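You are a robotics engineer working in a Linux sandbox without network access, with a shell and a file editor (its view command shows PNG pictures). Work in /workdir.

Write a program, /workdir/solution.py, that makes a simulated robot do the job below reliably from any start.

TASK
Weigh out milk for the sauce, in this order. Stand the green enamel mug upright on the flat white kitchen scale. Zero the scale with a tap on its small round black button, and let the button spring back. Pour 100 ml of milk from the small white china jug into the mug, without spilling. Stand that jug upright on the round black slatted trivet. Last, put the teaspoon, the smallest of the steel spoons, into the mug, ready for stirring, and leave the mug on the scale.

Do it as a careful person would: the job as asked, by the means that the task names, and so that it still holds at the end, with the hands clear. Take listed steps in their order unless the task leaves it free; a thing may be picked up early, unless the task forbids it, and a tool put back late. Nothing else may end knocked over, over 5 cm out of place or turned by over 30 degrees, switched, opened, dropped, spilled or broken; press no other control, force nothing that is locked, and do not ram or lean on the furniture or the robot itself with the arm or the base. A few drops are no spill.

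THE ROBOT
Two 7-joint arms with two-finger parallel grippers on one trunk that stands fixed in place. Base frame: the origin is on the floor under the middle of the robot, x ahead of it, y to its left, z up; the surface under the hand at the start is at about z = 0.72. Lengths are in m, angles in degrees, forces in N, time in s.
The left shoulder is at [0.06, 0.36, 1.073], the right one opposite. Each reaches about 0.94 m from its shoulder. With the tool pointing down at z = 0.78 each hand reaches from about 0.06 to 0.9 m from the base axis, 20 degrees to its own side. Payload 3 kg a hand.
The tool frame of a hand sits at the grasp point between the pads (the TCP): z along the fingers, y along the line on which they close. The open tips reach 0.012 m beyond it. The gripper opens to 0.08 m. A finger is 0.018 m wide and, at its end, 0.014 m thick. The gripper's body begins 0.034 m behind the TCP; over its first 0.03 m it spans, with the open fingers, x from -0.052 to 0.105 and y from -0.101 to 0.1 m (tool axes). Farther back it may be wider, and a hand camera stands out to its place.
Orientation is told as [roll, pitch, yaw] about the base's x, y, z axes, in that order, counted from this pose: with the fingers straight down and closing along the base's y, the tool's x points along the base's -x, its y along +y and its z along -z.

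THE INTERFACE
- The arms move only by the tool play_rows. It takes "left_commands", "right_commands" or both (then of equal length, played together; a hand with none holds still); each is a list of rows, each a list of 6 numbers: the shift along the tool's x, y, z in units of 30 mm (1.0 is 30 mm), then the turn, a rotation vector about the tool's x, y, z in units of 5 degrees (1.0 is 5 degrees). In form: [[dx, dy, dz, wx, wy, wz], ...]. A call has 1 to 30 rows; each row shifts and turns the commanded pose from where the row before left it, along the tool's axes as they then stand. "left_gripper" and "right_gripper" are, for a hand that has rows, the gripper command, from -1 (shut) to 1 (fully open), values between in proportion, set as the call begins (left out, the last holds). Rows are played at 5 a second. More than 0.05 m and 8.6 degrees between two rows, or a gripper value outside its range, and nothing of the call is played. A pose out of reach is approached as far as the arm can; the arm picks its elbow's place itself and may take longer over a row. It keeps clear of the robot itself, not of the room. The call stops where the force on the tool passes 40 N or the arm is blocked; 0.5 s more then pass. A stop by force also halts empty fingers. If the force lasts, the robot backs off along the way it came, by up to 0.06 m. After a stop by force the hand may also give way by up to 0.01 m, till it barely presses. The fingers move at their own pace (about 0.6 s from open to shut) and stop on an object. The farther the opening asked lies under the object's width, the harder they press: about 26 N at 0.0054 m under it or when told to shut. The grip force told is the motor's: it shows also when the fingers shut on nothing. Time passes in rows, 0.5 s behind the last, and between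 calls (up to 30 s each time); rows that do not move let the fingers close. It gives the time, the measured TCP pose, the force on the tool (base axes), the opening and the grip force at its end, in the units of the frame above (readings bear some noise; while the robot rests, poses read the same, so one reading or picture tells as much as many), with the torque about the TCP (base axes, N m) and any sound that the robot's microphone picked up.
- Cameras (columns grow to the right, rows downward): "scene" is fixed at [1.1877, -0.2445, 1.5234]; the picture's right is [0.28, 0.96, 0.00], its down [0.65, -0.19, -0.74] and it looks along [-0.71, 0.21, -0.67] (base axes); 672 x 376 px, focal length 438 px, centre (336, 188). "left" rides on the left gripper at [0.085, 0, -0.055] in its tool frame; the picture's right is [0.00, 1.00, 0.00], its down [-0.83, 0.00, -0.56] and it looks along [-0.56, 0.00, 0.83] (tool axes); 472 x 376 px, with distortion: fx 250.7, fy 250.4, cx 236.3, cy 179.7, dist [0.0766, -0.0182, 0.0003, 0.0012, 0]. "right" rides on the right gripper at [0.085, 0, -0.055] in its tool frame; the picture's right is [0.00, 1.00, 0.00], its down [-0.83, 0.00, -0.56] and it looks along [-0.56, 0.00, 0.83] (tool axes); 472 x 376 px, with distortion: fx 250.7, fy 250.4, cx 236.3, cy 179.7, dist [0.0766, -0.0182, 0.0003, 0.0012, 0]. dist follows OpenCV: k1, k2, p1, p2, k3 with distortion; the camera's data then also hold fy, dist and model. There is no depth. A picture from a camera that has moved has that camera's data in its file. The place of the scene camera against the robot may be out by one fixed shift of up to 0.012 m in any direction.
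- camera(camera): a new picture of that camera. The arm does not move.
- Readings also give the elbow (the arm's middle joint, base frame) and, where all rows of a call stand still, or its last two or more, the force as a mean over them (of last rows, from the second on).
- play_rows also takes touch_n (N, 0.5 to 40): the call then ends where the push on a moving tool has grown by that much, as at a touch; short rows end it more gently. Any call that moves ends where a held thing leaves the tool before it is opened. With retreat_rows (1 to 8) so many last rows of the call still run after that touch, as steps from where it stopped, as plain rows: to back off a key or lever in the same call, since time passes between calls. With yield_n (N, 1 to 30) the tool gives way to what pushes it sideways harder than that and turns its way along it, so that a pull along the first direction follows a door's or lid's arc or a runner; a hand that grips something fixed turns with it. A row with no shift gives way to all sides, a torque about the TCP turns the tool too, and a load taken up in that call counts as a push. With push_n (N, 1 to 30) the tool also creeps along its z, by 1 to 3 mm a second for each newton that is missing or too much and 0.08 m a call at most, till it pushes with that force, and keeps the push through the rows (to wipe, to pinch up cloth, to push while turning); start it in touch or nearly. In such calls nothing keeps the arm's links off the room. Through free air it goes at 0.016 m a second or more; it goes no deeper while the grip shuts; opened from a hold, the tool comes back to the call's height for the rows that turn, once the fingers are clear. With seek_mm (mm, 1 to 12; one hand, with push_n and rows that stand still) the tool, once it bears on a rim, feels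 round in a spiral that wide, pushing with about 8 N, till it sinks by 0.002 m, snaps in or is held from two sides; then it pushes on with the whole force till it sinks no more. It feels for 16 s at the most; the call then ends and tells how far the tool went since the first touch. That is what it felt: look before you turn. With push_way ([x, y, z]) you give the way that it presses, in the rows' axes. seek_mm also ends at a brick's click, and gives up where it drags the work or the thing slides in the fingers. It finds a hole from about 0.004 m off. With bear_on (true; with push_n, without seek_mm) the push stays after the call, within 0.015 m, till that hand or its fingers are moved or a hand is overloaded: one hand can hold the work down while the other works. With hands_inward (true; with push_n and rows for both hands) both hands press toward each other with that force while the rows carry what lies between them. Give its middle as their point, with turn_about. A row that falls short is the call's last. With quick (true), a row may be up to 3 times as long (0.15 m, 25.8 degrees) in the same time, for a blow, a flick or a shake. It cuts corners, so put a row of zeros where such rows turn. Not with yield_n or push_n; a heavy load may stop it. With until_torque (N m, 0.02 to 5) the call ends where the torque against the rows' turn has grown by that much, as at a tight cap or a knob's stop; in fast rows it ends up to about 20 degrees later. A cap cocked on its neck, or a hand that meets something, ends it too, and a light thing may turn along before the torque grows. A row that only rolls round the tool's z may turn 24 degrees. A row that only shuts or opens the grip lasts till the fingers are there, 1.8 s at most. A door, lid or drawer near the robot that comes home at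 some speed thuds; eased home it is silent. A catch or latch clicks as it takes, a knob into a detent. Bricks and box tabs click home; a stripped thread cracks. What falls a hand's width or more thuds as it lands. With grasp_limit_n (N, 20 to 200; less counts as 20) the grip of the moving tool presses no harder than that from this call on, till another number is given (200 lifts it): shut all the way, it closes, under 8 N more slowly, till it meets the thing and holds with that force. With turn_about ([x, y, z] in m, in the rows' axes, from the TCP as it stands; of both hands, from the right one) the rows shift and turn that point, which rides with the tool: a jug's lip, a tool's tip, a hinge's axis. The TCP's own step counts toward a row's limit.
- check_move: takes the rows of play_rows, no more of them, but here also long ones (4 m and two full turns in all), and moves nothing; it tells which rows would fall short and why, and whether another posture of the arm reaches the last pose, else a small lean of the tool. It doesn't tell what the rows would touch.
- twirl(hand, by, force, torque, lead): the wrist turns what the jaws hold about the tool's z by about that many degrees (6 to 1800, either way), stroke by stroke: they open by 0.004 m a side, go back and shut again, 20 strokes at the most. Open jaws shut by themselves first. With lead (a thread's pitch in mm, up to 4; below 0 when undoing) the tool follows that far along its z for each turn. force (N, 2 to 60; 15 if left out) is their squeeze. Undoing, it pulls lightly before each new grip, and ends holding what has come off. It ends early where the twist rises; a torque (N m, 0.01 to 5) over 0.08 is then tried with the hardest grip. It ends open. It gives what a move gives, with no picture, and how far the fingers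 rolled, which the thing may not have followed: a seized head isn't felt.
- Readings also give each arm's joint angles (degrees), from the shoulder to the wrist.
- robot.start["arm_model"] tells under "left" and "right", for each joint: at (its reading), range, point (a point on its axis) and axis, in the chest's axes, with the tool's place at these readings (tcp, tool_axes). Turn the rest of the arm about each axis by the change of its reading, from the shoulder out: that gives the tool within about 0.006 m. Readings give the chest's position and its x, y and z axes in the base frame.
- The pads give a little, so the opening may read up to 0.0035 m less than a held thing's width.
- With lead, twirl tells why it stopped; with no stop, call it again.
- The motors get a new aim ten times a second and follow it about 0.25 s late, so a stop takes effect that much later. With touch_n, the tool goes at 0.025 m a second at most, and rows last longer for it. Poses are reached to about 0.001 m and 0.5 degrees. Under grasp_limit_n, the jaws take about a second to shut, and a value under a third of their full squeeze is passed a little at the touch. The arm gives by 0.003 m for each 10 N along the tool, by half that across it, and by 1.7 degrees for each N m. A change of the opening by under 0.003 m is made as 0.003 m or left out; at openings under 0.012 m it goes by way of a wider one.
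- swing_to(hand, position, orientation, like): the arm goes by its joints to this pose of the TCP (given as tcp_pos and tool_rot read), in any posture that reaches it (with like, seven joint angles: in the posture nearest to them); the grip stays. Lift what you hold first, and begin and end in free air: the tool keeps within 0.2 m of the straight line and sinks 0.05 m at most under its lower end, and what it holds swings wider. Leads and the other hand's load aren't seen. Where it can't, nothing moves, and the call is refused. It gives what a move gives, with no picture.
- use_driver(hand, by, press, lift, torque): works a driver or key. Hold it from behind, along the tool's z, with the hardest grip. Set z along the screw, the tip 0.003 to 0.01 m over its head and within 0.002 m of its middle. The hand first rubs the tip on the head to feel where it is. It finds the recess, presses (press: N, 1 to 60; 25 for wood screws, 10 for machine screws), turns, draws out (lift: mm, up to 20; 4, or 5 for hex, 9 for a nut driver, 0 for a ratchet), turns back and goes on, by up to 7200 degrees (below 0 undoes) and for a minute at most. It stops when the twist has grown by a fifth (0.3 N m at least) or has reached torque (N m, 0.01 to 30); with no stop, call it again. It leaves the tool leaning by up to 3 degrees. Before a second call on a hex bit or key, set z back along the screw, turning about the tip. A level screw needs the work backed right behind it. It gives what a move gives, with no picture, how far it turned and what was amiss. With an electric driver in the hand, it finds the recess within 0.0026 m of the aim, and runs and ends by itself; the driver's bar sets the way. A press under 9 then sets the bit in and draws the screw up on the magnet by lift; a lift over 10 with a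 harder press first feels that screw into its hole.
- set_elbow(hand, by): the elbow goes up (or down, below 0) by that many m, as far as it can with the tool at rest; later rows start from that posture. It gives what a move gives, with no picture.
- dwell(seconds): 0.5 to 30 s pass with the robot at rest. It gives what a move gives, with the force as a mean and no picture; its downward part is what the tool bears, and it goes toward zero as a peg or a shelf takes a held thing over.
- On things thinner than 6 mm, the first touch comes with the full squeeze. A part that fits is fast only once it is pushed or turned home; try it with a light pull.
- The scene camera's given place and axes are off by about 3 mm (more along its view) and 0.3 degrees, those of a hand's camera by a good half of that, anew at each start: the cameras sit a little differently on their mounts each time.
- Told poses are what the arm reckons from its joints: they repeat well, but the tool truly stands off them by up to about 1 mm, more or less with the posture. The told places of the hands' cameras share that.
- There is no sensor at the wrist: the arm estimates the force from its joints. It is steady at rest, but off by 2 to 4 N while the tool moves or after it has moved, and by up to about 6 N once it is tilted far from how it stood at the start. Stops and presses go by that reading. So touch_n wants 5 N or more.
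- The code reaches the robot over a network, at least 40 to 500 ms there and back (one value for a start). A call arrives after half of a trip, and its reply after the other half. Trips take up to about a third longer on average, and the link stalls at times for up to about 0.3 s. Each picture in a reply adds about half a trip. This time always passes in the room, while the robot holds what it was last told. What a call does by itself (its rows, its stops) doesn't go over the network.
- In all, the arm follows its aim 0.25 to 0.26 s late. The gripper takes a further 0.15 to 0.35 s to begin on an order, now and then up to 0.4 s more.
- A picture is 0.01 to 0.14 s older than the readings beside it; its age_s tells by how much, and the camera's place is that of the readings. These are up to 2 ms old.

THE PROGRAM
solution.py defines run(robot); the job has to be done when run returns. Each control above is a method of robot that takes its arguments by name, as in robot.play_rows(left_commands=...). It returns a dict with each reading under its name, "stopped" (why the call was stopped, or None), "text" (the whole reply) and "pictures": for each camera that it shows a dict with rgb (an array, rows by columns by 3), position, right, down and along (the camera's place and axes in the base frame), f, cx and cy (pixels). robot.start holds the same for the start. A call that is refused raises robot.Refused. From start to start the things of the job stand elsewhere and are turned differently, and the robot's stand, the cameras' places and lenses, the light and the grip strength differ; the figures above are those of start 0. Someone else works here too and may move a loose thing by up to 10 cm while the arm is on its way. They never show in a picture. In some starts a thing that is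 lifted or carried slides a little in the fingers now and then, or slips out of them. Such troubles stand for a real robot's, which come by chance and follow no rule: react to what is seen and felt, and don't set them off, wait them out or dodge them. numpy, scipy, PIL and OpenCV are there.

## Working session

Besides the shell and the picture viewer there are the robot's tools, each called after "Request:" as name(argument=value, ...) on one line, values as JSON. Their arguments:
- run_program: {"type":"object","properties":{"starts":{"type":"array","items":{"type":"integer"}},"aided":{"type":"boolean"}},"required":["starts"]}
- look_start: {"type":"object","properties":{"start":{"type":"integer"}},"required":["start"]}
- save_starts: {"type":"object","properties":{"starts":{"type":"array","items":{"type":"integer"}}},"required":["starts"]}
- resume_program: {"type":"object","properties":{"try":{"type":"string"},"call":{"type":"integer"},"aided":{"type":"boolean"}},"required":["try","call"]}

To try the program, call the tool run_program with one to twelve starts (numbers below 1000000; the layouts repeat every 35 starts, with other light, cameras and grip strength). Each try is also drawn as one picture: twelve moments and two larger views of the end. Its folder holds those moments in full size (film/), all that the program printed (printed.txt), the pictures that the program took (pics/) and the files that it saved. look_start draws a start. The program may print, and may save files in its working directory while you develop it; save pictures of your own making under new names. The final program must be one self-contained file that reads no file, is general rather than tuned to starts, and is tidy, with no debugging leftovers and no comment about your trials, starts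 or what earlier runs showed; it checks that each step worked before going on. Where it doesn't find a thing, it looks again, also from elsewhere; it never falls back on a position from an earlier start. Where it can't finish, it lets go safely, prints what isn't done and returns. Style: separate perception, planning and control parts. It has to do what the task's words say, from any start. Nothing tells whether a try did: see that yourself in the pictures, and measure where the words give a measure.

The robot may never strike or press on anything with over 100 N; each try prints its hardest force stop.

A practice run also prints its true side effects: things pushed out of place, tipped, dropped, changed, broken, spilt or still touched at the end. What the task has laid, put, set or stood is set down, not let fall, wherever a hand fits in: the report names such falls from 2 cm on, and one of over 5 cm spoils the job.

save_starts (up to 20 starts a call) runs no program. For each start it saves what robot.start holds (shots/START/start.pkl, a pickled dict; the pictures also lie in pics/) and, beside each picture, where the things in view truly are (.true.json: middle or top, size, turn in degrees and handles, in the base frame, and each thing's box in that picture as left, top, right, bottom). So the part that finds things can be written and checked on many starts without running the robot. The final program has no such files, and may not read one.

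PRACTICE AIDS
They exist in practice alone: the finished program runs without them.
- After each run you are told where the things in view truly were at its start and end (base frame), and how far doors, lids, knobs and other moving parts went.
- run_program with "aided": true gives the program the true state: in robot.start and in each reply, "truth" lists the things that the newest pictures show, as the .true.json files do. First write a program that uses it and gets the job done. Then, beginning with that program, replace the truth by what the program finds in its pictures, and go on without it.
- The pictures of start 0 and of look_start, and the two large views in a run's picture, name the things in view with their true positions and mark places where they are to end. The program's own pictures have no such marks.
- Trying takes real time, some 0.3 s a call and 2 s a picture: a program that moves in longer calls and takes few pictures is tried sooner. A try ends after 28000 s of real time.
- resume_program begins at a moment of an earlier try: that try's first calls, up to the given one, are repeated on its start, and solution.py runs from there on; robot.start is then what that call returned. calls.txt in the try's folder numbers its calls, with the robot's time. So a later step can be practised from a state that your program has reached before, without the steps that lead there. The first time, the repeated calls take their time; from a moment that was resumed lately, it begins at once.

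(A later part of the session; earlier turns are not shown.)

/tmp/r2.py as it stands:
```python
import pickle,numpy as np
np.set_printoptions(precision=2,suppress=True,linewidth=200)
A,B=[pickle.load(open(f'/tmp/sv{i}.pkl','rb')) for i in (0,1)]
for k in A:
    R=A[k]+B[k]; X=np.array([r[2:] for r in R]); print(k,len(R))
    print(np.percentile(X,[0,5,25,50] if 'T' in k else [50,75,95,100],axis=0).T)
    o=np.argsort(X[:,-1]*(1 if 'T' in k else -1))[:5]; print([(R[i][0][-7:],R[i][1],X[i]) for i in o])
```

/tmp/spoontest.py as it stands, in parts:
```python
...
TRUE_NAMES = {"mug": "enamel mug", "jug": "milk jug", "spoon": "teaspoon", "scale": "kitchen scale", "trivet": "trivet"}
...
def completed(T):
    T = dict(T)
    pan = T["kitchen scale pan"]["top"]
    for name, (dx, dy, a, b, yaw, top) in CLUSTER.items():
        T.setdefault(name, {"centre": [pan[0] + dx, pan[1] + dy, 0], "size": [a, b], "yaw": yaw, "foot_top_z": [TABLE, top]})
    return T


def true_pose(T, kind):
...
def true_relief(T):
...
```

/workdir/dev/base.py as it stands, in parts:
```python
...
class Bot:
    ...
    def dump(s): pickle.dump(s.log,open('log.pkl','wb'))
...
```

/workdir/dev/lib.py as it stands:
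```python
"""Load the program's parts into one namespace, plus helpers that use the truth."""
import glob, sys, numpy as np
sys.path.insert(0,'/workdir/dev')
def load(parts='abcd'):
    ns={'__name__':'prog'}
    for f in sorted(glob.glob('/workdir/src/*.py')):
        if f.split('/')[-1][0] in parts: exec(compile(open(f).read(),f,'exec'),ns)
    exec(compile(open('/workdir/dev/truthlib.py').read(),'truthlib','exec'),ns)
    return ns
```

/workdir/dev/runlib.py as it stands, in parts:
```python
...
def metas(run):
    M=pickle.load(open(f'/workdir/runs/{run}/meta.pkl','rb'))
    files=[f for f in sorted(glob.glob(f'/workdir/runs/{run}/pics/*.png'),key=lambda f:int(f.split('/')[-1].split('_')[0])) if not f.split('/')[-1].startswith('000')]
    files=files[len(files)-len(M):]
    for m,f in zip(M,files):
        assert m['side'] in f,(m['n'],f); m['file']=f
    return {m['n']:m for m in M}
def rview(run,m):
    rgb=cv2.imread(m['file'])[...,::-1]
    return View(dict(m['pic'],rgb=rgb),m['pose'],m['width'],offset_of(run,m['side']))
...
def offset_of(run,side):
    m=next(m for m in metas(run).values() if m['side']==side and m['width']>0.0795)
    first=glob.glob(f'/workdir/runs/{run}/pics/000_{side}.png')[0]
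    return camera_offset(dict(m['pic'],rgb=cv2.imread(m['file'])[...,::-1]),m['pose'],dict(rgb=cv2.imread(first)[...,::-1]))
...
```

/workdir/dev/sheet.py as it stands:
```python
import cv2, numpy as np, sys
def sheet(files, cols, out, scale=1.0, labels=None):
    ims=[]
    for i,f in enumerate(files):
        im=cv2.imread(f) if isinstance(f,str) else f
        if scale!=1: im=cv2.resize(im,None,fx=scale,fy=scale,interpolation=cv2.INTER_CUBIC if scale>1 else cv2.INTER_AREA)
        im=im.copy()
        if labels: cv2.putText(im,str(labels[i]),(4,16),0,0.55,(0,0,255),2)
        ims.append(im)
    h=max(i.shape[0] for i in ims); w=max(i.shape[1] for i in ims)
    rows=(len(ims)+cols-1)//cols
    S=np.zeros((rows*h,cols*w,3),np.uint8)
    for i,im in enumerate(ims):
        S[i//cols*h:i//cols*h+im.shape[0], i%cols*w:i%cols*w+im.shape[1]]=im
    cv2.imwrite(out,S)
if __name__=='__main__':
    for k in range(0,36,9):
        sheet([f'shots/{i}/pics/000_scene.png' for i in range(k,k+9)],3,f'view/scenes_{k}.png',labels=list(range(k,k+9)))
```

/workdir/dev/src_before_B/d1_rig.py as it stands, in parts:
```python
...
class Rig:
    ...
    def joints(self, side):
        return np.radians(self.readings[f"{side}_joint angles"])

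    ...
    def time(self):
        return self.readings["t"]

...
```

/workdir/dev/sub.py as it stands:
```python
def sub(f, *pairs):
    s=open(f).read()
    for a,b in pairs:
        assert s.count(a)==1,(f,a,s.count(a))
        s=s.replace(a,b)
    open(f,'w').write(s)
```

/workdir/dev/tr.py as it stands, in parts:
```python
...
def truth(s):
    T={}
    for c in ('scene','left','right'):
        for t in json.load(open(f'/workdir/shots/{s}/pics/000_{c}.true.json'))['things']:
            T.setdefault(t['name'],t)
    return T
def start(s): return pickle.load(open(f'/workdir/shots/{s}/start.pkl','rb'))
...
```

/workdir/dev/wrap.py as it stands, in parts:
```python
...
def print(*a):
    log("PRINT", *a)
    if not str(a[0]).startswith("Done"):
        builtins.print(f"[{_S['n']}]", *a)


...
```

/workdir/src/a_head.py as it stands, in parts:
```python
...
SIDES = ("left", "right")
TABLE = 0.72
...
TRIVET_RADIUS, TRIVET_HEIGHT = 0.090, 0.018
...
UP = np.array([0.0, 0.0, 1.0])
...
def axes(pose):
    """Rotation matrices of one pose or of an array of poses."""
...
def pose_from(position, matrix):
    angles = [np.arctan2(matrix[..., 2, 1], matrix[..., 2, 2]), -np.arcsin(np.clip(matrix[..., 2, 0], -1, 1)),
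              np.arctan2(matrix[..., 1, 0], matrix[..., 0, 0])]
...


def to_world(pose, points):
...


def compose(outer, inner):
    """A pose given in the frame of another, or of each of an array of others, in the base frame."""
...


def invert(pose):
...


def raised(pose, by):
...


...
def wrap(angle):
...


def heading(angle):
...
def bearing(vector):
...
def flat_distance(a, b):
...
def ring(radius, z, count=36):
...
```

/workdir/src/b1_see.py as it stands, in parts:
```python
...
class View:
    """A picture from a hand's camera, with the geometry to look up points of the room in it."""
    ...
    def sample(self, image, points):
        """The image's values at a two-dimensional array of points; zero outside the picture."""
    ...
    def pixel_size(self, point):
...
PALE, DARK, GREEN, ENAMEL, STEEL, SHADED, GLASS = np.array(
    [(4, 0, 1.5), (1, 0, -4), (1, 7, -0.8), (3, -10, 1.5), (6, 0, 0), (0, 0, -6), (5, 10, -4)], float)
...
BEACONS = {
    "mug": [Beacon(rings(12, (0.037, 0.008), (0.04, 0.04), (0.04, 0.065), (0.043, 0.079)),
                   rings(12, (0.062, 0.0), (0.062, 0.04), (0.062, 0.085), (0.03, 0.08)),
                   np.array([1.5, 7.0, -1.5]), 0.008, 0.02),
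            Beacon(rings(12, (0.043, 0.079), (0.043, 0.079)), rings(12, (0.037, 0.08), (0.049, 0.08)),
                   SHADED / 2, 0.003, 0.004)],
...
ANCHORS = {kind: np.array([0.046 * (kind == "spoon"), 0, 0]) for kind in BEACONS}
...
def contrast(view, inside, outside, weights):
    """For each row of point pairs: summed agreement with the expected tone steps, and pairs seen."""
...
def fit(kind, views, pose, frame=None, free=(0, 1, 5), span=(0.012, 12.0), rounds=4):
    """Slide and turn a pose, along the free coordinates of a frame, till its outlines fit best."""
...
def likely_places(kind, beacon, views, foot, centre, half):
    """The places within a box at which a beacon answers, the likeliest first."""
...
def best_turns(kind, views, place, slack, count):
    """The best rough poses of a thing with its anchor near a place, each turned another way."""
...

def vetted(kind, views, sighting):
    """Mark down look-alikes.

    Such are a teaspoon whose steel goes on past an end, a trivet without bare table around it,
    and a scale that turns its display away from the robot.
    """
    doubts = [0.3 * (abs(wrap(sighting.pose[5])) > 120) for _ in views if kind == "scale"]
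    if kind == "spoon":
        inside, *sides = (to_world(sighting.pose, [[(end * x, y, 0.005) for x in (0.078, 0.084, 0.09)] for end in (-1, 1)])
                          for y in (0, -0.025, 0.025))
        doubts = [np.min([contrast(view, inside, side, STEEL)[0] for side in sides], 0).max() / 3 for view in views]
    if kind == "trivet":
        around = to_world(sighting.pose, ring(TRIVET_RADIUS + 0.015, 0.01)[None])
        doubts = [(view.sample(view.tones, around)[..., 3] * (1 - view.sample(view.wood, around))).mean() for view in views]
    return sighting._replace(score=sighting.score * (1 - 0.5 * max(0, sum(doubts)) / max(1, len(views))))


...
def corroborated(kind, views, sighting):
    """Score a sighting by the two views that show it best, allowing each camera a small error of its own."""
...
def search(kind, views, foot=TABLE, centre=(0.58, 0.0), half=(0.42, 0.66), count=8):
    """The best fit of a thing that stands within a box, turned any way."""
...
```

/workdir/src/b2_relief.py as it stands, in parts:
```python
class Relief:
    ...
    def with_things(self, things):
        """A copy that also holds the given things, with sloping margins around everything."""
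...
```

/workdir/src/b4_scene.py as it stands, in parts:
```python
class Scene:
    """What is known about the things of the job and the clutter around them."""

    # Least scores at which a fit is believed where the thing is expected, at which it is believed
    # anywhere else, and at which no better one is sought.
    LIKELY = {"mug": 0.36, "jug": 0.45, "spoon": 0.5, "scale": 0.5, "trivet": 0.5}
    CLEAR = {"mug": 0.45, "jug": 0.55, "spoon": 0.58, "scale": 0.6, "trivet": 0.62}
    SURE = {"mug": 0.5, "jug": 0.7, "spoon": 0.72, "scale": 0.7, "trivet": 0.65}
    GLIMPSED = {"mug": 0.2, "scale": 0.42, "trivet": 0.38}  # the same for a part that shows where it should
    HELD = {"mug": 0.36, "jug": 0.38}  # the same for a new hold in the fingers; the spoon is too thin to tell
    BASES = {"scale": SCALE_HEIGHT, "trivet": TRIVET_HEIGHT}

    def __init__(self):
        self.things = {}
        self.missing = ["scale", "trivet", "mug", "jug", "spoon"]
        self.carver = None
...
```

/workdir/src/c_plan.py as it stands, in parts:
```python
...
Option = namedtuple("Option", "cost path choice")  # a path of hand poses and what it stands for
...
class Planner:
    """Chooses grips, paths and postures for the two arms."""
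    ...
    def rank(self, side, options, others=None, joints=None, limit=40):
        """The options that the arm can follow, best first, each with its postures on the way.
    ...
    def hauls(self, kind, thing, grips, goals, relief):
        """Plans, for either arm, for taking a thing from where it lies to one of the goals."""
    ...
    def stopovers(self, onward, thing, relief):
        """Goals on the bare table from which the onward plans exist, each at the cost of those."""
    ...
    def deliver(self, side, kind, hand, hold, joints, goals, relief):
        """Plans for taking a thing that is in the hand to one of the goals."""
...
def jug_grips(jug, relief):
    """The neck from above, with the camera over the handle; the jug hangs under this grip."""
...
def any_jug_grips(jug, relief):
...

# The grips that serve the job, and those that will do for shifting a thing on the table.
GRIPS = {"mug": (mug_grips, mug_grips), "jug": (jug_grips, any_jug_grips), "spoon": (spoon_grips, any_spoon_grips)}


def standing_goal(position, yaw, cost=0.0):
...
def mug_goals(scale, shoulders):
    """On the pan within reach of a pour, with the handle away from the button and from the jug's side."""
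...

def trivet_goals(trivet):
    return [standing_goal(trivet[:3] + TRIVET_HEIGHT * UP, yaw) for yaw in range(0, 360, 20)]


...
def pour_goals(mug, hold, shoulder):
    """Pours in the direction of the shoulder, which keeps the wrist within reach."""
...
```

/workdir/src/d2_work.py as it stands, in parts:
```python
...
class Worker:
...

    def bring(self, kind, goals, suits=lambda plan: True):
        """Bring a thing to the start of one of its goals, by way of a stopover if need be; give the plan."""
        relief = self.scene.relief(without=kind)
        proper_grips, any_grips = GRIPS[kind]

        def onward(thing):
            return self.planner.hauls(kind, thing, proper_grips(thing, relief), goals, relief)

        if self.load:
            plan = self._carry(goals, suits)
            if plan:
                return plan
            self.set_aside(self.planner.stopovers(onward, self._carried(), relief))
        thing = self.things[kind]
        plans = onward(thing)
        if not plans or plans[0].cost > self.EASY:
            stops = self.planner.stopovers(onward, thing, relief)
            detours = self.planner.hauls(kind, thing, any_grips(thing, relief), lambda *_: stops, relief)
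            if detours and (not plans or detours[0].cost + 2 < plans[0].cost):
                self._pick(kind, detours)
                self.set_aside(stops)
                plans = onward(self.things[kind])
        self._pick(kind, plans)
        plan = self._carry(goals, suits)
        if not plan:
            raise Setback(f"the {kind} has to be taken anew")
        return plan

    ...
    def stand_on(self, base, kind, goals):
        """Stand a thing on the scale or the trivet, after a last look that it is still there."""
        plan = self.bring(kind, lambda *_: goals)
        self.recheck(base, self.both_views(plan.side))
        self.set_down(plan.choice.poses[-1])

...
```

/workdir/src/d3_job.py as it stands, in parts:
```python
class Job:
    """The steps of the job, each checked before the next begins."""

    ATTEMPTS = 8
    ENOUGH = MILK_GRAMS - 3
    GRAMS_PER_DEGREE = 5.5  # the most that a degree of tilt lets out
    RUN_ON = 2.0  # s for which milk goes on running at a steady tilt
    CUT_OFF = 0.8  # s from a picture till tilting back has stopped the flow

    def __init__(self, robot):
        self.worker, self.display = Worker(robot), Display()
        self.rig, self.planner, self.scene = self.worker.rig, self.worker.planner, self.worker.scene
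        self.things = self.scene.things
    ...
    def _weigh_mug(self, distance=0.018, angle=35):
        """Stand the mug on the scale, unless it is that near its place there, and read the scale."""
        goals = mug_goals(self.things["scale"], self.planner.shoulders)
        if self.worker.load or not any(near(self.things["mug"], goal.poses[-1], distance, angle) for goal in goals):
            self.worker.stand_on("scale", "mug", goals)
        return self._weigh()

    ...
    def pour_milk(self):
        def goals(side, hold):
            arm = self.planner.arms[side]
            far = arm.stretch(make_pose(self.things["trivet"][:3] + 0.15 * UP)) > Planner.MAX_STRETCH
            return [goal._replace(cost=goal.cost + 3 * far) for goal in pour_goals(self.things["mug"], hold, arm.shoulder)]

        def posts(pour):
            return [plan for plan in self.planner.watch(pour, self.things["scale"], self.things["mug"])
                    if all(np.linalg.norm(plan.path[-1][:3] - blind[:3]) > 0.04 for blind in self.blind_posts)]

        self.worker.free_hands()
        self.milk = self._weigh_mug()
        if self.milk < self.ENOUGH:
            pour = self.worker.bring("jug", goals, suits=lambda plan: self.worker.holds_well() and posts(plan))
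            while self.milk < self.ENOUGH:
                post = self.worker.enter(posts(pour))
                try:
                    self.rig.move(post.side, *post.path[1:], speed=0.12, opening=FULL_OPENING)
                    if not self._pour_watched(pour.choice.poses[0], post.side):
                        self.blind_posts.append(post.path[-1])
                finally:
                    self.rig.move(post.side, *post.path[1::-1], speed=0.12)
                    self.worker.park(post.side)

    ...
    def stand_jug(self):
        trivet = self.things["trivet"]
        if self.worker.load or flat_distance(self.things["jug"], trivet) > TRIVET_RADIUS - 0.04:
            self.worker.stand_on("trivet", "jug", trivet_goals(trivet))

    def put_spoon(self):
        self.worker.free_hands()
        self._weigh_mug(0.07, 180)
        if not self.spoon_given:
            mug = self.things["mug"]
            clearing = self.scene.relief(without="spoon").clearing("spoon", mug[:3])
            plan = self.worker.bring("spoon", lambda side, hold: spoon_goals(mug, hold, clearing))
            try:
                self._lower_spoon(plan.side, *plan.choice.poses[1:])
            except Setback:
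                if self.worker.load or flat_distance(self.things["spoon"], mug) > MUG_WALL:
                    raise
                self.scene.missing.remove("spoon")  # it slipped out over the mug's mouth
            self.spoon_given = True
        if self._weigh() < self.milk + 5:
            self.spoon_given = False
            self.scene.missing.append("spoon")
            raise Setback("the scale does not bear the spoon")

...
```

```bash
cd /workdir/dev; cat > /tmp/d2.py <<'EOF'
import sys; sys.path.insert(0,'/workdir/dev')
from runlib import *
import functools
sur,out=pickle.load(open('/tmp/spoonset.pkl','rb'))
b=BEACONS['spoon'][0]
for run,n,sc in sur:
    M=metas(run); vs=[rview(run,M[k]) for k in M if k<=n]
    T=[m['truth']['teaspoon'] for m in M.values() if 'teaspoon' in m['truth']][0]; t=true_pose({'teaspoon':T},'spoon')
    pl=likely_places('spoon',b,vs,TABLE,(0.58,0),(0.42,0.66)); d=np.hypot(*(pl[:,:2]-to_world(t,ANCHORS['spoon'])[:2]).T)
    i=int(np.argmax(d<0.012)) if (d<0.012).any() else -1
    s=''
    if 'start120' in run or sc<0.62:
        showing=[v for v in vs if v.sample(v.tones,pl[i]+ring(0.03,0.02,6)[None])[...,3].any()]
        pose=best_turns('spoon',showing,pl[i],b.slack,1)[0]; f=fit('spoon',showing,pose,span=(0.006,9.0),rounds=3)
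        s=f'\n  {run} {sc} {t} {f} {vetted("spoon",showing,f).score:.2f} {corroborated("spoon",vs,f).score:.2f} {[round(float(vetted("spoon",[v],fit("spoon",[v],t,span=(0.003,2.0),rounds=2)).score),2) for v in vs]}\n'
    print(i,end=' '+s)
EOF
export OMP_NUM_THREADS=1; python /tmp/d2.py | sed 's/np.float64//g'
```

```text
0 2 2 0 
  014_start41 0.46 [ 0.274  0.546  0.72   0.     0.    74.   ] Sighting(score=(0.8175830777601326), pose=array([ 0.2729,  0.5465,  0.72  ,  0.    , -0.    , 74.2389])) 0.82 0.82 [0.82, 0.0, 0.82, 0.0, 0.18, 0.0]
0 0 0 0 0 0 
  014_start60 0.55 [0.288 0.536 0.72  0.    0.    0.   ] Sighting(score=(0.7422758073935278), pose=array([ 0.2876,  0.5342,  0.72  ,  0.    , -0.    , -0.6785])) 0.74 0.76 [0.76, 0.0, 0.77, 0.0, 0.71, 0.0]
0 0 0 0 0 0 0 0 0 0 0 0 0 0 0 0 
  024_start101 0.61 [0.318 0.446 0.72  0.    0.    1.   ] Sighting(score=(0.6133691580999823), pose=array([ 0.3192,  0.4452,  0.72  ,  0.    , -0.    ,  0.505 ])) 0.61 0.72 [0.72, 0.0, 0.71, 0.0, 0.51, 0.0]
0 0 0 0 0 0 0 0 0 0 0 3 0 0 0 0 0 0 0 0 0 2 0 0 
  026_start111 0.56 [ 0.274  0.546  0.72   0.     0.    74.   ] Sighting(score=(0.7913643212716395), pose=array([ 0.2749,  0.5434,  0.72  ,  0.    , -0.    , 74.3111])) 0.79 0.79 [0.79, 0.0, 0.79, 0.0, 0.32, 0.0]
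0 0 
  026_start120 0.58 [ 0.326  0.473  0.72   0.     0.    82.   ] Sighting(score=(0.6280563609120722), pose=array([ 0.327 ,  0.4729,  0.72  ,  0.    , -0.    , 81.6033])) 0.59 0.67 [0.67, 0.0, 0.68, 0.0, 0.47, 0.0]
0 0 0 0 
```

```bash
cd /workdir/dev; cat ../runs/026_start120/pics/000_left.json | head -c 600; echo; cat >> runlib.py <<'EOF'

import json
def first_views(run):
    out=[]
    for side in SIDES:
        j=json.load(open(f'/workdir/runs/{run}/pics/000_{side}.json')); rgb=cv2.imread(f'/workdir/runs/{run}/pics/000_{side}.png')[...,::-1]
        m=next(m for m in metas(run).values() if m['side']==side); pic=dict(m['pic'],rgb=rgb,**{k:np.array(j[k]) for k in ('position','right','down','along')})
        A=lambda p:np.array([p[k] for k in ('right','down','along')],float).T
        R=A(pic)@np.linalg.inv(A(m['pic'])); hand=pose_from(pic['position']+R@(m['pose'][:3]-m['pic']['position']),R@axes(m['pose']))
        out.append(View(pic,hand,0.08,offset_of(run,side)))
    return out
def survey_views(run,n=12):
    M=metas(run); return first_views(run)+[rview(run,M[k]) for k in M if 4<k<=n]
EOF
cat > /tmp/d2.py <<'EOF'
import sys; sys.path.insert(0,'/workdir/dev')
from runlib import *
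b=BEACONS['spoon'][0]
for run in ('026_start120','026_start111','024_start101'):
    M=metas(run); vs=survey_views(run)
    T=[m['truth']['teaspoon'] for m in M.values() if 'teaspoon' in m['truth']][0]; t=true_pose({'teaspoon':T},'spoon')
    pl=likely_places('spoon',b,vs,TABLE,(0.58,0),(0.42,0.66)); d=np.hypot(*(pl[:,:2]-to_world(t,ANCHORS['spoon'])[:2]).T)
    i=int(np.argmax(d<0.012)) if (d<0.012).any() else -1
    showing=[v for v in vs if v.sample(v.tones,pl[i]+ring(0.03,0.02,6)[None])[...,3].any()]
    pose=best_turns('spoon',showing,pl[i],b.slack,1)[0]; f=fit('spoon',showing,pose,span=(0.006,9.0),rounds=3)
    print(run,i,t,f,len(showing),corroborated('spoon',vs,f).score,[round(float(vetted("spoon",[v],fit("spoon",[v],t,span=(0.003,2.0),rounds=2)).score),2) for v in vs])
    print(search('spoon',vs))
EOF
python /tmp/d2.py | sed 's/np.float64//g'
```

```text
{"position": [0.4433, 0.4323, 1.1662], "right": [0.0014, 1.0, -0.001], "down": [0.8266, -0.0006, 0.5628], "along": [0.5628, -0.0016, -0.8266], "f": 250.7, "cx": 236.3, "cy": 179.7, "fy": 250.4, "dist": [0.0766, -0.0182, 0.0003, 0.0012, 0], "model": "radial", "age_s": 0.031}
026_start120 0 [ 0.326  0.473  0.72   0.     0.    82.   ] Sighting(score=(0.5873932130296082), pose=array([ 0.3273,  0.4729,  0.72  ,  0.    , -0.    , 81.5906])) 2 0.5740282878941609 [0.0, 0.0, 0.68, 0.0, 0.47, 0.0]
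Sighting(score=(0.5795868785172062), pose=array([ 0.8037,  0.4511,  0.72  ,  0.    , -0.    ,  0.7518]))
026_start111 0 [ 0.274  0.546  0.72   0.     0.    74.   ] Sighting(score=(0.7891156963794694), pose=array([ 0.275 ,  0.5432,  0.72  ,  0.    , -0.    , 74.3127])) 2 0.5558731478693263 [0.19, 0.0, 0.79, 0.0, 0.32, 0.0]
Sighting(score=(0.5559044584442622), pose=array([ 0.275 ,  0.5432,  0.72  ,  0.    , -0.    , 74.3016]))
024_start101 0 [0.318 0.446 0.72  0.    0.    1.   ] Sighting(score=(0.5742200226716503), pose=array([ 0.3193,  0.4447,  0.72  ,  0.    , -0.    ,  0.1492])) 2 0.6125020144346145 [0.0, 0.0, 0.71, 0.0, 0.51, 0.0]
Sighting(score=(0.6118564368767161), pose=array([ 0.3193,  0.4447,  0.72  ,  0.    , -0.    ,  0.087 ]))
```

```bash
cd /workdir/dev; cat > t_spoonvet.py <<'EOF'
from runlib import *
import functools
sur,out=pickle.load(open('/tmp/spoonset.pkl','rb')); getM=functools.cache(metas); part=int(sys.argv[1])
old=ns['vetted']
def make(y0,k,w,xs=(0.004,0.011,0.018)):
    def vet(kind,views,s):
        doubts=[]
        for view in views:
            inside,*sides=(to_world(s.pose,[[(end*x,y,0.005) for x in (0.078,0.084,0.09)] for end in (-1,1)]) for y in (0,-0.025,0.025))
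            d=np.min([contrast(view,inside,side,STEEL)[0] for side in sides],0).max()/3
            inside,outside=(to_world(s.pose,[[(x,side*off,0.012) for x in xs for side in (-1,1)]]) for off in (y0+k*view.pixel_size(s.pose),0.02))
            neck=contrast(view,inside,outside,STEEL)[0][0]/6
            doubts.append(max(0,d)+w*max(0,neck))
        return s._replace(score=s.score*(1-0.5*max(0,sum(doubts))/max(1,len(views))))
    return vet
V=[make(0.005,0,0),make(0.0055,0,1),make(0.004,1.5,1),make(0.0035,2.2,1),make(0.0035,3,1),make(0.0035,2.2,1.4)]
R={'surT':[],'surF':[],'T':[],'F':[]}
for run,n,_ in sur[part::2]:
    M=getM(run); vs=survey_views(run,n)
    T=[m['truth']['teaspoon'] for m in M.values() if 'teaspoon' in m['truth']][0]; t=true_pose({'teaspoon':T},'spoon')
    pan=next(m['things']['scale'] for m in M.values() if 'scale' in m['things'])
    fits=lambda p:[(v,fit('spoon',[v],p,span=(0.003,2.0),rounds=2)) for v in vs if v.sample(v.tones,p[:3]+ring(0.06,0.0,6)[None])[...,3].any()]
    sc=lambda F,f:np.sum(sorted(f('spoon',[v],s).score for v,s in F)[-2:])/2
    F=fits(t); R['surT'].append((run,n,*[sc(F,f) for f in V]))
    FF=[]
    for pl in likely_places('spoon',BEACONS['spoon'][0],vs,TABLE,pan[:2]+[0.04,0.2],(0.19,0.1))[:6]:
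        if flat_distance(pl,t)<0.08: continue
        showing=[v for v in vs if v.sample(v.tones,pl+ring(0.03,0.02,6)[None])[...,3].any()]
        FF.append(fits(fit('spoon',showing,best_turns('spoon',showing,pl,0.01,1)[0],span=(0.006,9.0)).pose))
    R['surF'].append((run,n,*[max([sc(F,f) for F in FF]+[0]) for f in V]))
for run,n,p,sc,e,d in out[part::2]:
    if e<6 or 'start120' in run and e>400:
        v=rview(run,getM(run)[n]); s=fit('spoon',[v],p,span=(0.003,3.0))
        R['T' if e<6 else 'F'].append((run,n,*[f('spoon',[v],s).score for f in V]))
pickle.dump(R,open(f'/tmp/sv{part}.pkl','wb'))
EOF
export OMP_NUM_THREADS=1; time (python t_spoonvet.py 0 & python t_spoonvet.py 1; wait); python /tmp/r2.py
```

```text
surT 56
[[0.5  0.6  0.69 0.74]
 [0.48 0.51 0.57 0.62]
 [0.49 0.53 0.63 0.67]
 [0.49 0.55 0.65 0.7 ]
 [0.49 0.57 0.67 0.71]
 [0.48 0.53 0.63 0.67]]
[('start41', 12, array([0.5 , 0.48, 0.49, 0.49, 0.49, 0.48])), ('tart101', 12, array([0.61, 0.49, 0.53, 0.55, 0.57, 0.52])), ('tart111', 12, array([0.55, 0.52, 0.53, 0.53, 0.54, 0.52])), ('tart120', 12, array([0.57, 0.5 , 0.53, 0.55, 0.56, 0.53])), ('start99', 12, array([0.66, 0.54, 0.58, 0.59, 0.61, 0.57]))]
surF 56
[[0.47 0.51 0.56 0.59]
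 [0.33 0.35 0.38 0.42]
 [0.34 0.37 0.4  0.44]
 [0.36 0.39 0.42 0.47]
 [0.4  0.43 0.48 0.53]
 [0.34 0.36 0.38 0.43]]
[('tart120', 12, array([0.58, 0.42, 0.44, 0.47, 0.53, 0.43])), ('start96', 12, array([0.47, 0.37, 0.4 , 0.41, 0.43, 0.39])), ('start98', 12, array([0.5 , 0.39, 0.4 , 0.41, 0.44, 0.39])), ('start96', 12, array([0.47, 0.36, 0.39, 0.41, 0.44, 0.38])), ('tart102', 12, array([0.46, 0.37, 0.39, 0.4 , 0.42, 0.38]))]
T 275
[[0.36 0.65 0.82 0.86]
 [0.32 0.59 0.78 0.83]
 [0.33 0.59 0.78 0.83]
 [0.33 0.59 0.78 0.83]
 [0.34 0.61 0.79 0.83]
 [0.32 0.58 0.76 0.81]]
[('start82', 177, array([0.36, 0.32, 0.33, 0.33, 0.34, 0.32])), ('start73', 149, array([0.4 , 0.37, 0.37, 0.38, 0.39, 0.38])), ('start73', 197, array([0.6 , 0.51, 0.48, 0.47, 0.5 , 0.42])), ('start73', 145, array([0.45, 0.43, 0.44, 0.45, 0.45, 0.45])), ('start84', 167, array([0.56, 0.52, 0.52, 0.52, 0.52, 0.5 ]))]
F 6
[[0.44 0.53 0.63 0.66]
 [0.29 0.36 0.44 0.46]
 [0.29 0.36 0.44 0.46]
 [0.29 0.36 0.44 0.46]
 [0.3  0.36 0.44 0.46]
 [0.22 0.26 0.41 0.46]]
[('tart120', 241, array([0.46, 0.46, 0.46, 0.46, 0.46, 0.46])), ('tart120', 227, array([0.66, 0.38, 0.38, 0.38, 0.38, 0.27])), ('tart120', 245, array([0.42, 0.28, 0.28, 0.28, 0.29, 0.23])), ('tart120', 229, array([0.56, 0.3 , 0.31, 0.31, 0.31, 0.21])), ('tart120', 253, array([0.37, 0.22, 0.23, 0.23, 0.24, 0.18]))]
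real	1m10.953s
user	2m19.133s
sys	0m0.680s
```

```bash
cd /workdir; cat > /tmp/p5.py <<'EOF'
import sys; sys.path.insert(0,'/workdir/dev')
from sub import sub
sub('/workdir/src/b1_see.py',
 ('''def vetted(kind, views, sighting):
    """Mark down look-alikes.

    Such are a teaspoon whose steel goes on past an end, a trivet without bare table around it,
    and a scale that turns its display away from the robot.
    """
    doubts = [0.3 * (abs(wrap(sighting.pose[5])) > 120) for _ in views if kind == "scale"]
    if kind == "spoon":
        inside, *sides = (to_world(sighting.pose, [[(end * x, y, 0.005) for x in (0.078, 0.084, 0.09)] for end in (-1, 1)])
                          for y in (0, -0.025, 0.025))
        doubts = [np.min([contrast(view, inside, side, STEEL)[0] for side in sides], 0).max() / 3 for view in views]
    if kind == "trivet":
        around = to_world(sighting.pose, ring(TRIVET_RADIUS + 0.015, 0.01)[None])
        doubts = [(view.sample(view.tones, around)[..., 3] * (1 - view.sample(view.wood, around))).mean() for view in views]
    return sighting._replace(score=sighting.score * (1 - 0.5 * max(0, sum(doubts)) / max(1, len(views))))
''','''def doubt(kind, view, pose):
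    """How much speaks for a look-alike.

    Such are a bigger spoon, whose steel goes on past an end of the teaspoon or beside its neck,
    a trivet without bare table around it, and a scale that turns its display away from the robot.
    """
    if kind == "spoon":
        past, *sides = (to_world(pose, [[(end * x, y, 0.005) for x in (0.078, 0.084, 0.09)] for end in (-1, 1)])
                        for y in (0, -0.025, 0.025))
        beside, afar = (to_world(pose, [list(product((0.004, 0.011, 0.018), (-y, y), (0.012,)))])
                        for y in (0.0035 + 2.2 * view.pixel_size(pose), 0.02))
        longer = np.min([contrast(view, past, side, STEEL)[0] for side in sides], 0).max() / 3
        return max(0, longer) + max(0, contrast(view, beside, afar, STEEL)[0][0] / 5)
    if kind == "trivet":
        around = to_world(pose, ring(TRIVET_RADIUS + 0.015, 0.01)[None])
        return (view.sample(view.tones, around)[..., 3] * (1 - view.sample(view.wood, around))).mean()
    return 0.3 * (kind == "scale" and abs(wrap(pose[5])) > 120)


def vetted(kind, views, sighting):
    doubts = sum(doubt(kind, view, sighting.pose) for view in views) / max(1, len(views))
    return sighting._replace(score=sighting.score * max(0, 1 - 0.5 * doubts))
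'''))
sub('/workdir/src/b4_scene.py',
 ('''"spoon": 0.58, "scale": 0.6''','''"spoon": 0.56, "scale": 0.6'''),
 ('''"spoon": 0.72, "scale": 0.7''','''"spoon": 0.7, "scale": 0.7'''))
sub('/workdir/src/c_plan.py',
 ('''# The grips that serve the job, and those that will do for shifting a thing on the table.
GRIPS = {"mug": (mug_grips, mug_grips), "jug": (jug_grips, any_jug_grips), "spoon": (spoon_grips, any_spoon_grips)}
''','''# The grips that will do for moving a thing from one place to another.
ANY_GRIPS = {"mug": mug_grips, "jug": any_jug_grips, "spoon": any_spoon_grips}
'''),
 ('''def trivet_goals(trivet):
    return [standing_goal(trivet[:3] + TRIVET_HEIGHT * UP, yaw) for yaw in range(0, 360, 20)]
''','''def trivet_goals(trivet, shoulder):
    """In the trivet's middle, or a little toward where the arm reaches more easily."""
    aside = 0.028 * np.sign(0.55 - flat_distance(trivet, shoulder)) * heading(bearing(trivet[:3] - shoulder))
    return [standing_goal(trivet[:3] + TRIVET_HEIGHT * UP + share * aside, yaw, 2 * share)
            for yaw, share in product(range(0, 360, 30), (0, 1))]
'''))
sub('/workdir/src/d2_work.py',
 ('''    def bring(self, kind, goals, suits=lambda plan: True):
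        """Bring a thing to the start of one of its goals, by way of a stopover if need be; give the plan."""
        relief = self.scene.relief(without=kind)
        proper_grips, any_grips = GRIPS[kind]

        def onward(thing):
            return self.planner.hauls(kind, thing, proper_grips(thing, relief), goals, relief)
''','''    def bring(self, kind, grips, goals, suits=lambda plan: True):
        """Bring a thing to the start of one of its goals, by way of a stopover if need be; give the plan."""
        relief = self.scene.relief(without=kind)

        def onward(thing):
            return self.planner.hauls(kind, thing, grips(thing, relief), goals, relief)
'''),
 ('''any_grips(thing, relief), lambda *_: stops, relief)''','''ANY_GRIPS[kind](thing, relief), lambda *_: stops, relief)'''),
 ('''        plan = self.bring(kind, lambda *_: goals)
''','''        plan = self.bring(kind, ANY_GRIPS[kind], goals)
'''))
sub('/workdir/src/d3_job.py',
 ('''    ATTEMPTS = 8
''','''    ATTEMPTS = 10
'''),
 ('''self.worker.stand_on("scale", "mug", goals)''','''self.worker.stand_on("scale", "mug", lambda *_: goals)'''),
 ('''self.worker.bring("jug", goals, suits=''','''self.worker.bring("jug", jug_grips, goals, suits='''),
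 ('''self.worker.stand_on("trivet", "jug", trivet_goals(trivet))''','''self.worker.stand_on("trivet", "jug", lambda side, _: trivet_goals(trivet, self.planner.arms[side].shoulder))'''),
 ('''self.worker.bring("spoon", lambda side''','''self.worker.bring("spoon", spoon_grips, lambda side'''))
EOF
python /tmp/p5.py; cd dev; cat > t_trivet.py <<'EOF'
import sys,time; from lib import load
globals().update(load('abc'))
from data import *
np.set_printoptions(precision=2,suppress=True,linewidth=200)
def best(ps): return min(ps,key=lambda p:p.cost) if ps else None
def desc(p): return 'NONE' if p is None else f'{p.side[0]}{p.cost:.1f}'
def both(ps): return '/'.join(desc(best([p for p in ps if p.side==sd])) for sd in SIDES)
P=Planner(start(0)); rng=np.random.default_rng(int(sys.argv[1]))
for s in map(int,sys.argv[2:]):
    T=completed(truth(s)); th={k:true_pose(T,k) for k in TRUE_NAMES}; base=true_relief(T); t0=time.time()
    if sys.argv[1]!='0': th['trivet'][:2]+=0.1*heading(rng.uniform(0,360))[:2]; th['trivet'][0]=max(th['trivet'][0],th['scale'][0]-0.34)
    th['mug']=mug_goals(th['scale'],P.shoulders)[1].poses[-1]; r=base.with_things({k:v for k,v in th.items() if k!='jug'})
    goals=lambda sd,h:trivet_goals(th['trivet'],P.arms[sd].shoulder)
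    on=lambda pose:P.hauls('jug',pose,any_jug_grips(pose,r),goals,r)
    g=pour_goals(th['mug'],jug_grips(0,0)[0].hand,P.arms['left'].shoulder); h=jug_grips(0,0)[0].hand
    ready=compose(min(g,key=lambda g:g.cost).poses[0],h); p=P.rank('left',[Option(0,np.array([raised(ready,0.05),ready]),None)])[0]
    d=best(P.deliver('left','jug',ready,h,p.joints[-1],goals('left',h),r)); out=[s,th['trivet'][:2],desc(d)]
    if not d:
        st=P.stopovers(on,compose(ready,invert(h)),r); d=best(P.deliver('left','jug',ready,h,p.joints[-1],st,r)); out+=[len(st),desc(d)]
        if d: ps=on(d.choice.poses[-1]); out+=[both(ps),ps[0].choice.hand[4:],round(flat_distance(compose(ps[0].path[-2],invert(ps[0].choice.hand)),th['trivet']),2)]
    print(*out,f'{time.time()-t0:.0f}s',flush=True)
EOF
export OMP_NUM_THREADS=1; (python t_trivet.py 0 25 7 22 28 18 32 5 0 > /tmp/pa.txt 2>&1 & python t_trivet.py 1 25 25 25 7 7 22 28 18 32 5 > /tmp/pb.txt 2>&1; wait); cat /tmp/pa.txt /tmp/pb.txt; cd ..; W=215 dev/lg.sh 026_start105 212 224
```

```text
25 [ 0.32 -0.33] l7.7 0s
7 [ 0.36 -0.38] NONE 12 l5.3 l3.0/r4.4 [-18.   0.] 0.0 16s
22 [ 0.37 -0.47] NONE 12 l5.3 NONE/r2.8 [-18.   0.] 0.0 11s
28 [ 0.36 -0.34] NONE 12 l5.1 l2.8/r3.7 [-18.   0.] 0.0 17s
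18 [ 0.39 -0.29] l5.0 0s
32 [ 0.37 -0.41] NONE 12 l5.6 l3.3/r4.1 [-18.   0.] 0.0 16s
5 [ 0.39 -0.45] NONE 12 l6.1 l9.2/r3.8 [-18.   0.] 0.0 13s
0 [ 0.57 -0.35] NONE 12 l2.9 l6.1/r1.0 [0. 0.] 0.0 18s
25 [ 0.28 -0.34] l12.2 0s
25 [ 0.41 -0.36] NONE 12 l4.4 l3.2/r2.5 [-18.   0.] 0.0 17s
25 [ 0.38 -0.25] l2.2 0s
7 [ 0.45 -0.41] NONE 12 l3.7 l5.5/r1.4 [0. 0.] 0.0 16s
7 [ 0.32 -0.29] l3.3 0s
22 [ 0.28 -0.42] NONE 12 l11.1 l8.6/r11.3 [-18.   0.] 0.03 32s
28 [ 0.41 -0.43] NONE 12 l5.0 l5.6/r2.7 [0. 0.] 0.0 17s
18 [ 0.33 -0.24] l2.1 0s
32 [ 0.28 -0.44] NONE 12 l12.9 l12.3/r10.6 [-18.   0.] 0.0 25s
5 [ 0.49 -0.44] NONE 12 l3.8 NONE/r1.5 [0. 0.] 0.0 10s
[212 436.6] SEE spoon 0.88 [ 0.4852 0.1751 0.72 0. -0. 134.6052] err [0.2 0.1 4. ] [ 0. 0. -1.4] tilt 18
[213 440.2] P left 10 {'touch_n': 8} -> [0.5057, 0.1554, 0.736, 0.0, 30.1, -45.5] w 0.0282 g 0.0 F [-0.2, -1.0, 0.0] q [32, 40, -5, 114, -7, 56, -12] 
[214 442.4] P left 4 {'left_gripper': -1.0} -> [0.5055, 0.1548, 0.7364, 0.0, 30.1, -45.2] w 0.0063 g 30.4 F [-1.3, -0.9, 0.2] q [32, 40, -5, 114, -7, 56, -12] 
[215 444.2] P left 5 {} -> [0.5052, 0.155, 0.756, 0.0, 30.1, -45.2] w 0.0063 g 30.1 F [-1.2, 0.3, -0.9] q [32, 37, -5, 114, -7, 58, -12] 
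[216 445.7] P left 2 {} -> [0.5051, 0.1554, 0.7607, 0.0, 30.1, -45.2] w 0.0063 g 30.0 F [-1.3, -1.3, -0.8] q [32, 36, -5, 115, -7, 58, -12] 
[217 449.9] P left 17 {} -> [0.528, 0.1387, 0.8377, 0.0, -38.1, -79.6] w 0.0062 g 30.0 F [-2.0, 1.0, 0.3] q [-46, 41, 62, 143, 15, 3, -89] 
[218 453.6] P left 14 {} -> [0.5282, 0.1386, 0.9307, 0.0, -38.0, -80.0] w 0.0062 g 29.7 F [-0.9, -1.7, -1.8] q [-63, 30, 82, 145, 20, 15, -86] 
[219 456.2] P left 9 {} -> [0.7865, 0.0732, 0.9307, 0.0, -38.0, -80.1] w 0.0062 g 30.3 F [-2.1, 0.7, -2.7] q [-15, 53, 43, 82, 3, 39, -72] 
[220 456.2] INPLACE mug True [0.54 0.21 0.24] err [-4.3 0.2 0. ] [ 0. 0. -3.3] tilt 0
[221 459.9] P left 22 {'touch_n': 6} -> [0.7858, 0.081, 0.899, 0.0, -38.0, -80.0] w 0.0062 g 29.5 F [-1.0, 0.5, 0.2] q [-15, 56, 43, 83, 3, 36, -74] STOP stopped in row 9 (left hand): the force on the tool changed b
[221 459.9] move short [ 0.0036 -0.0135 0.0637 -0. 0. 0. ]
[222 462.1] P left 7 {} -> [0.786, 0.0729, 0.9305, 0.0, -38.0, -80.1] w 0.0062 g 29.7 F [-2.2, 0.3, -0.2] q [-15, 53, 43, 82, 3, 39, -72] 
[222 462.1] PRINT Trying again: the spoon did not go into the mug.
[223 468.7] P left 27 {} -> [0.4597, 0.1715, 0.7606, 0.1, 30.0, -90.2] w 0.0062 g 30.3 F [1.3, -1.2, -2.5] q [17, 29, 14, 132, -46, 47, -20] 
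[224 470.5] P left 5 {'touch_n': 8} -> [0.4593, 0.1713, 0.7484, 0.0, 30.0, -90.2] w 0.0062 g 30.1 F [1.1, 1.6, -1.5] q [18, 31, 13, 131, -48, 46, -18] 
```

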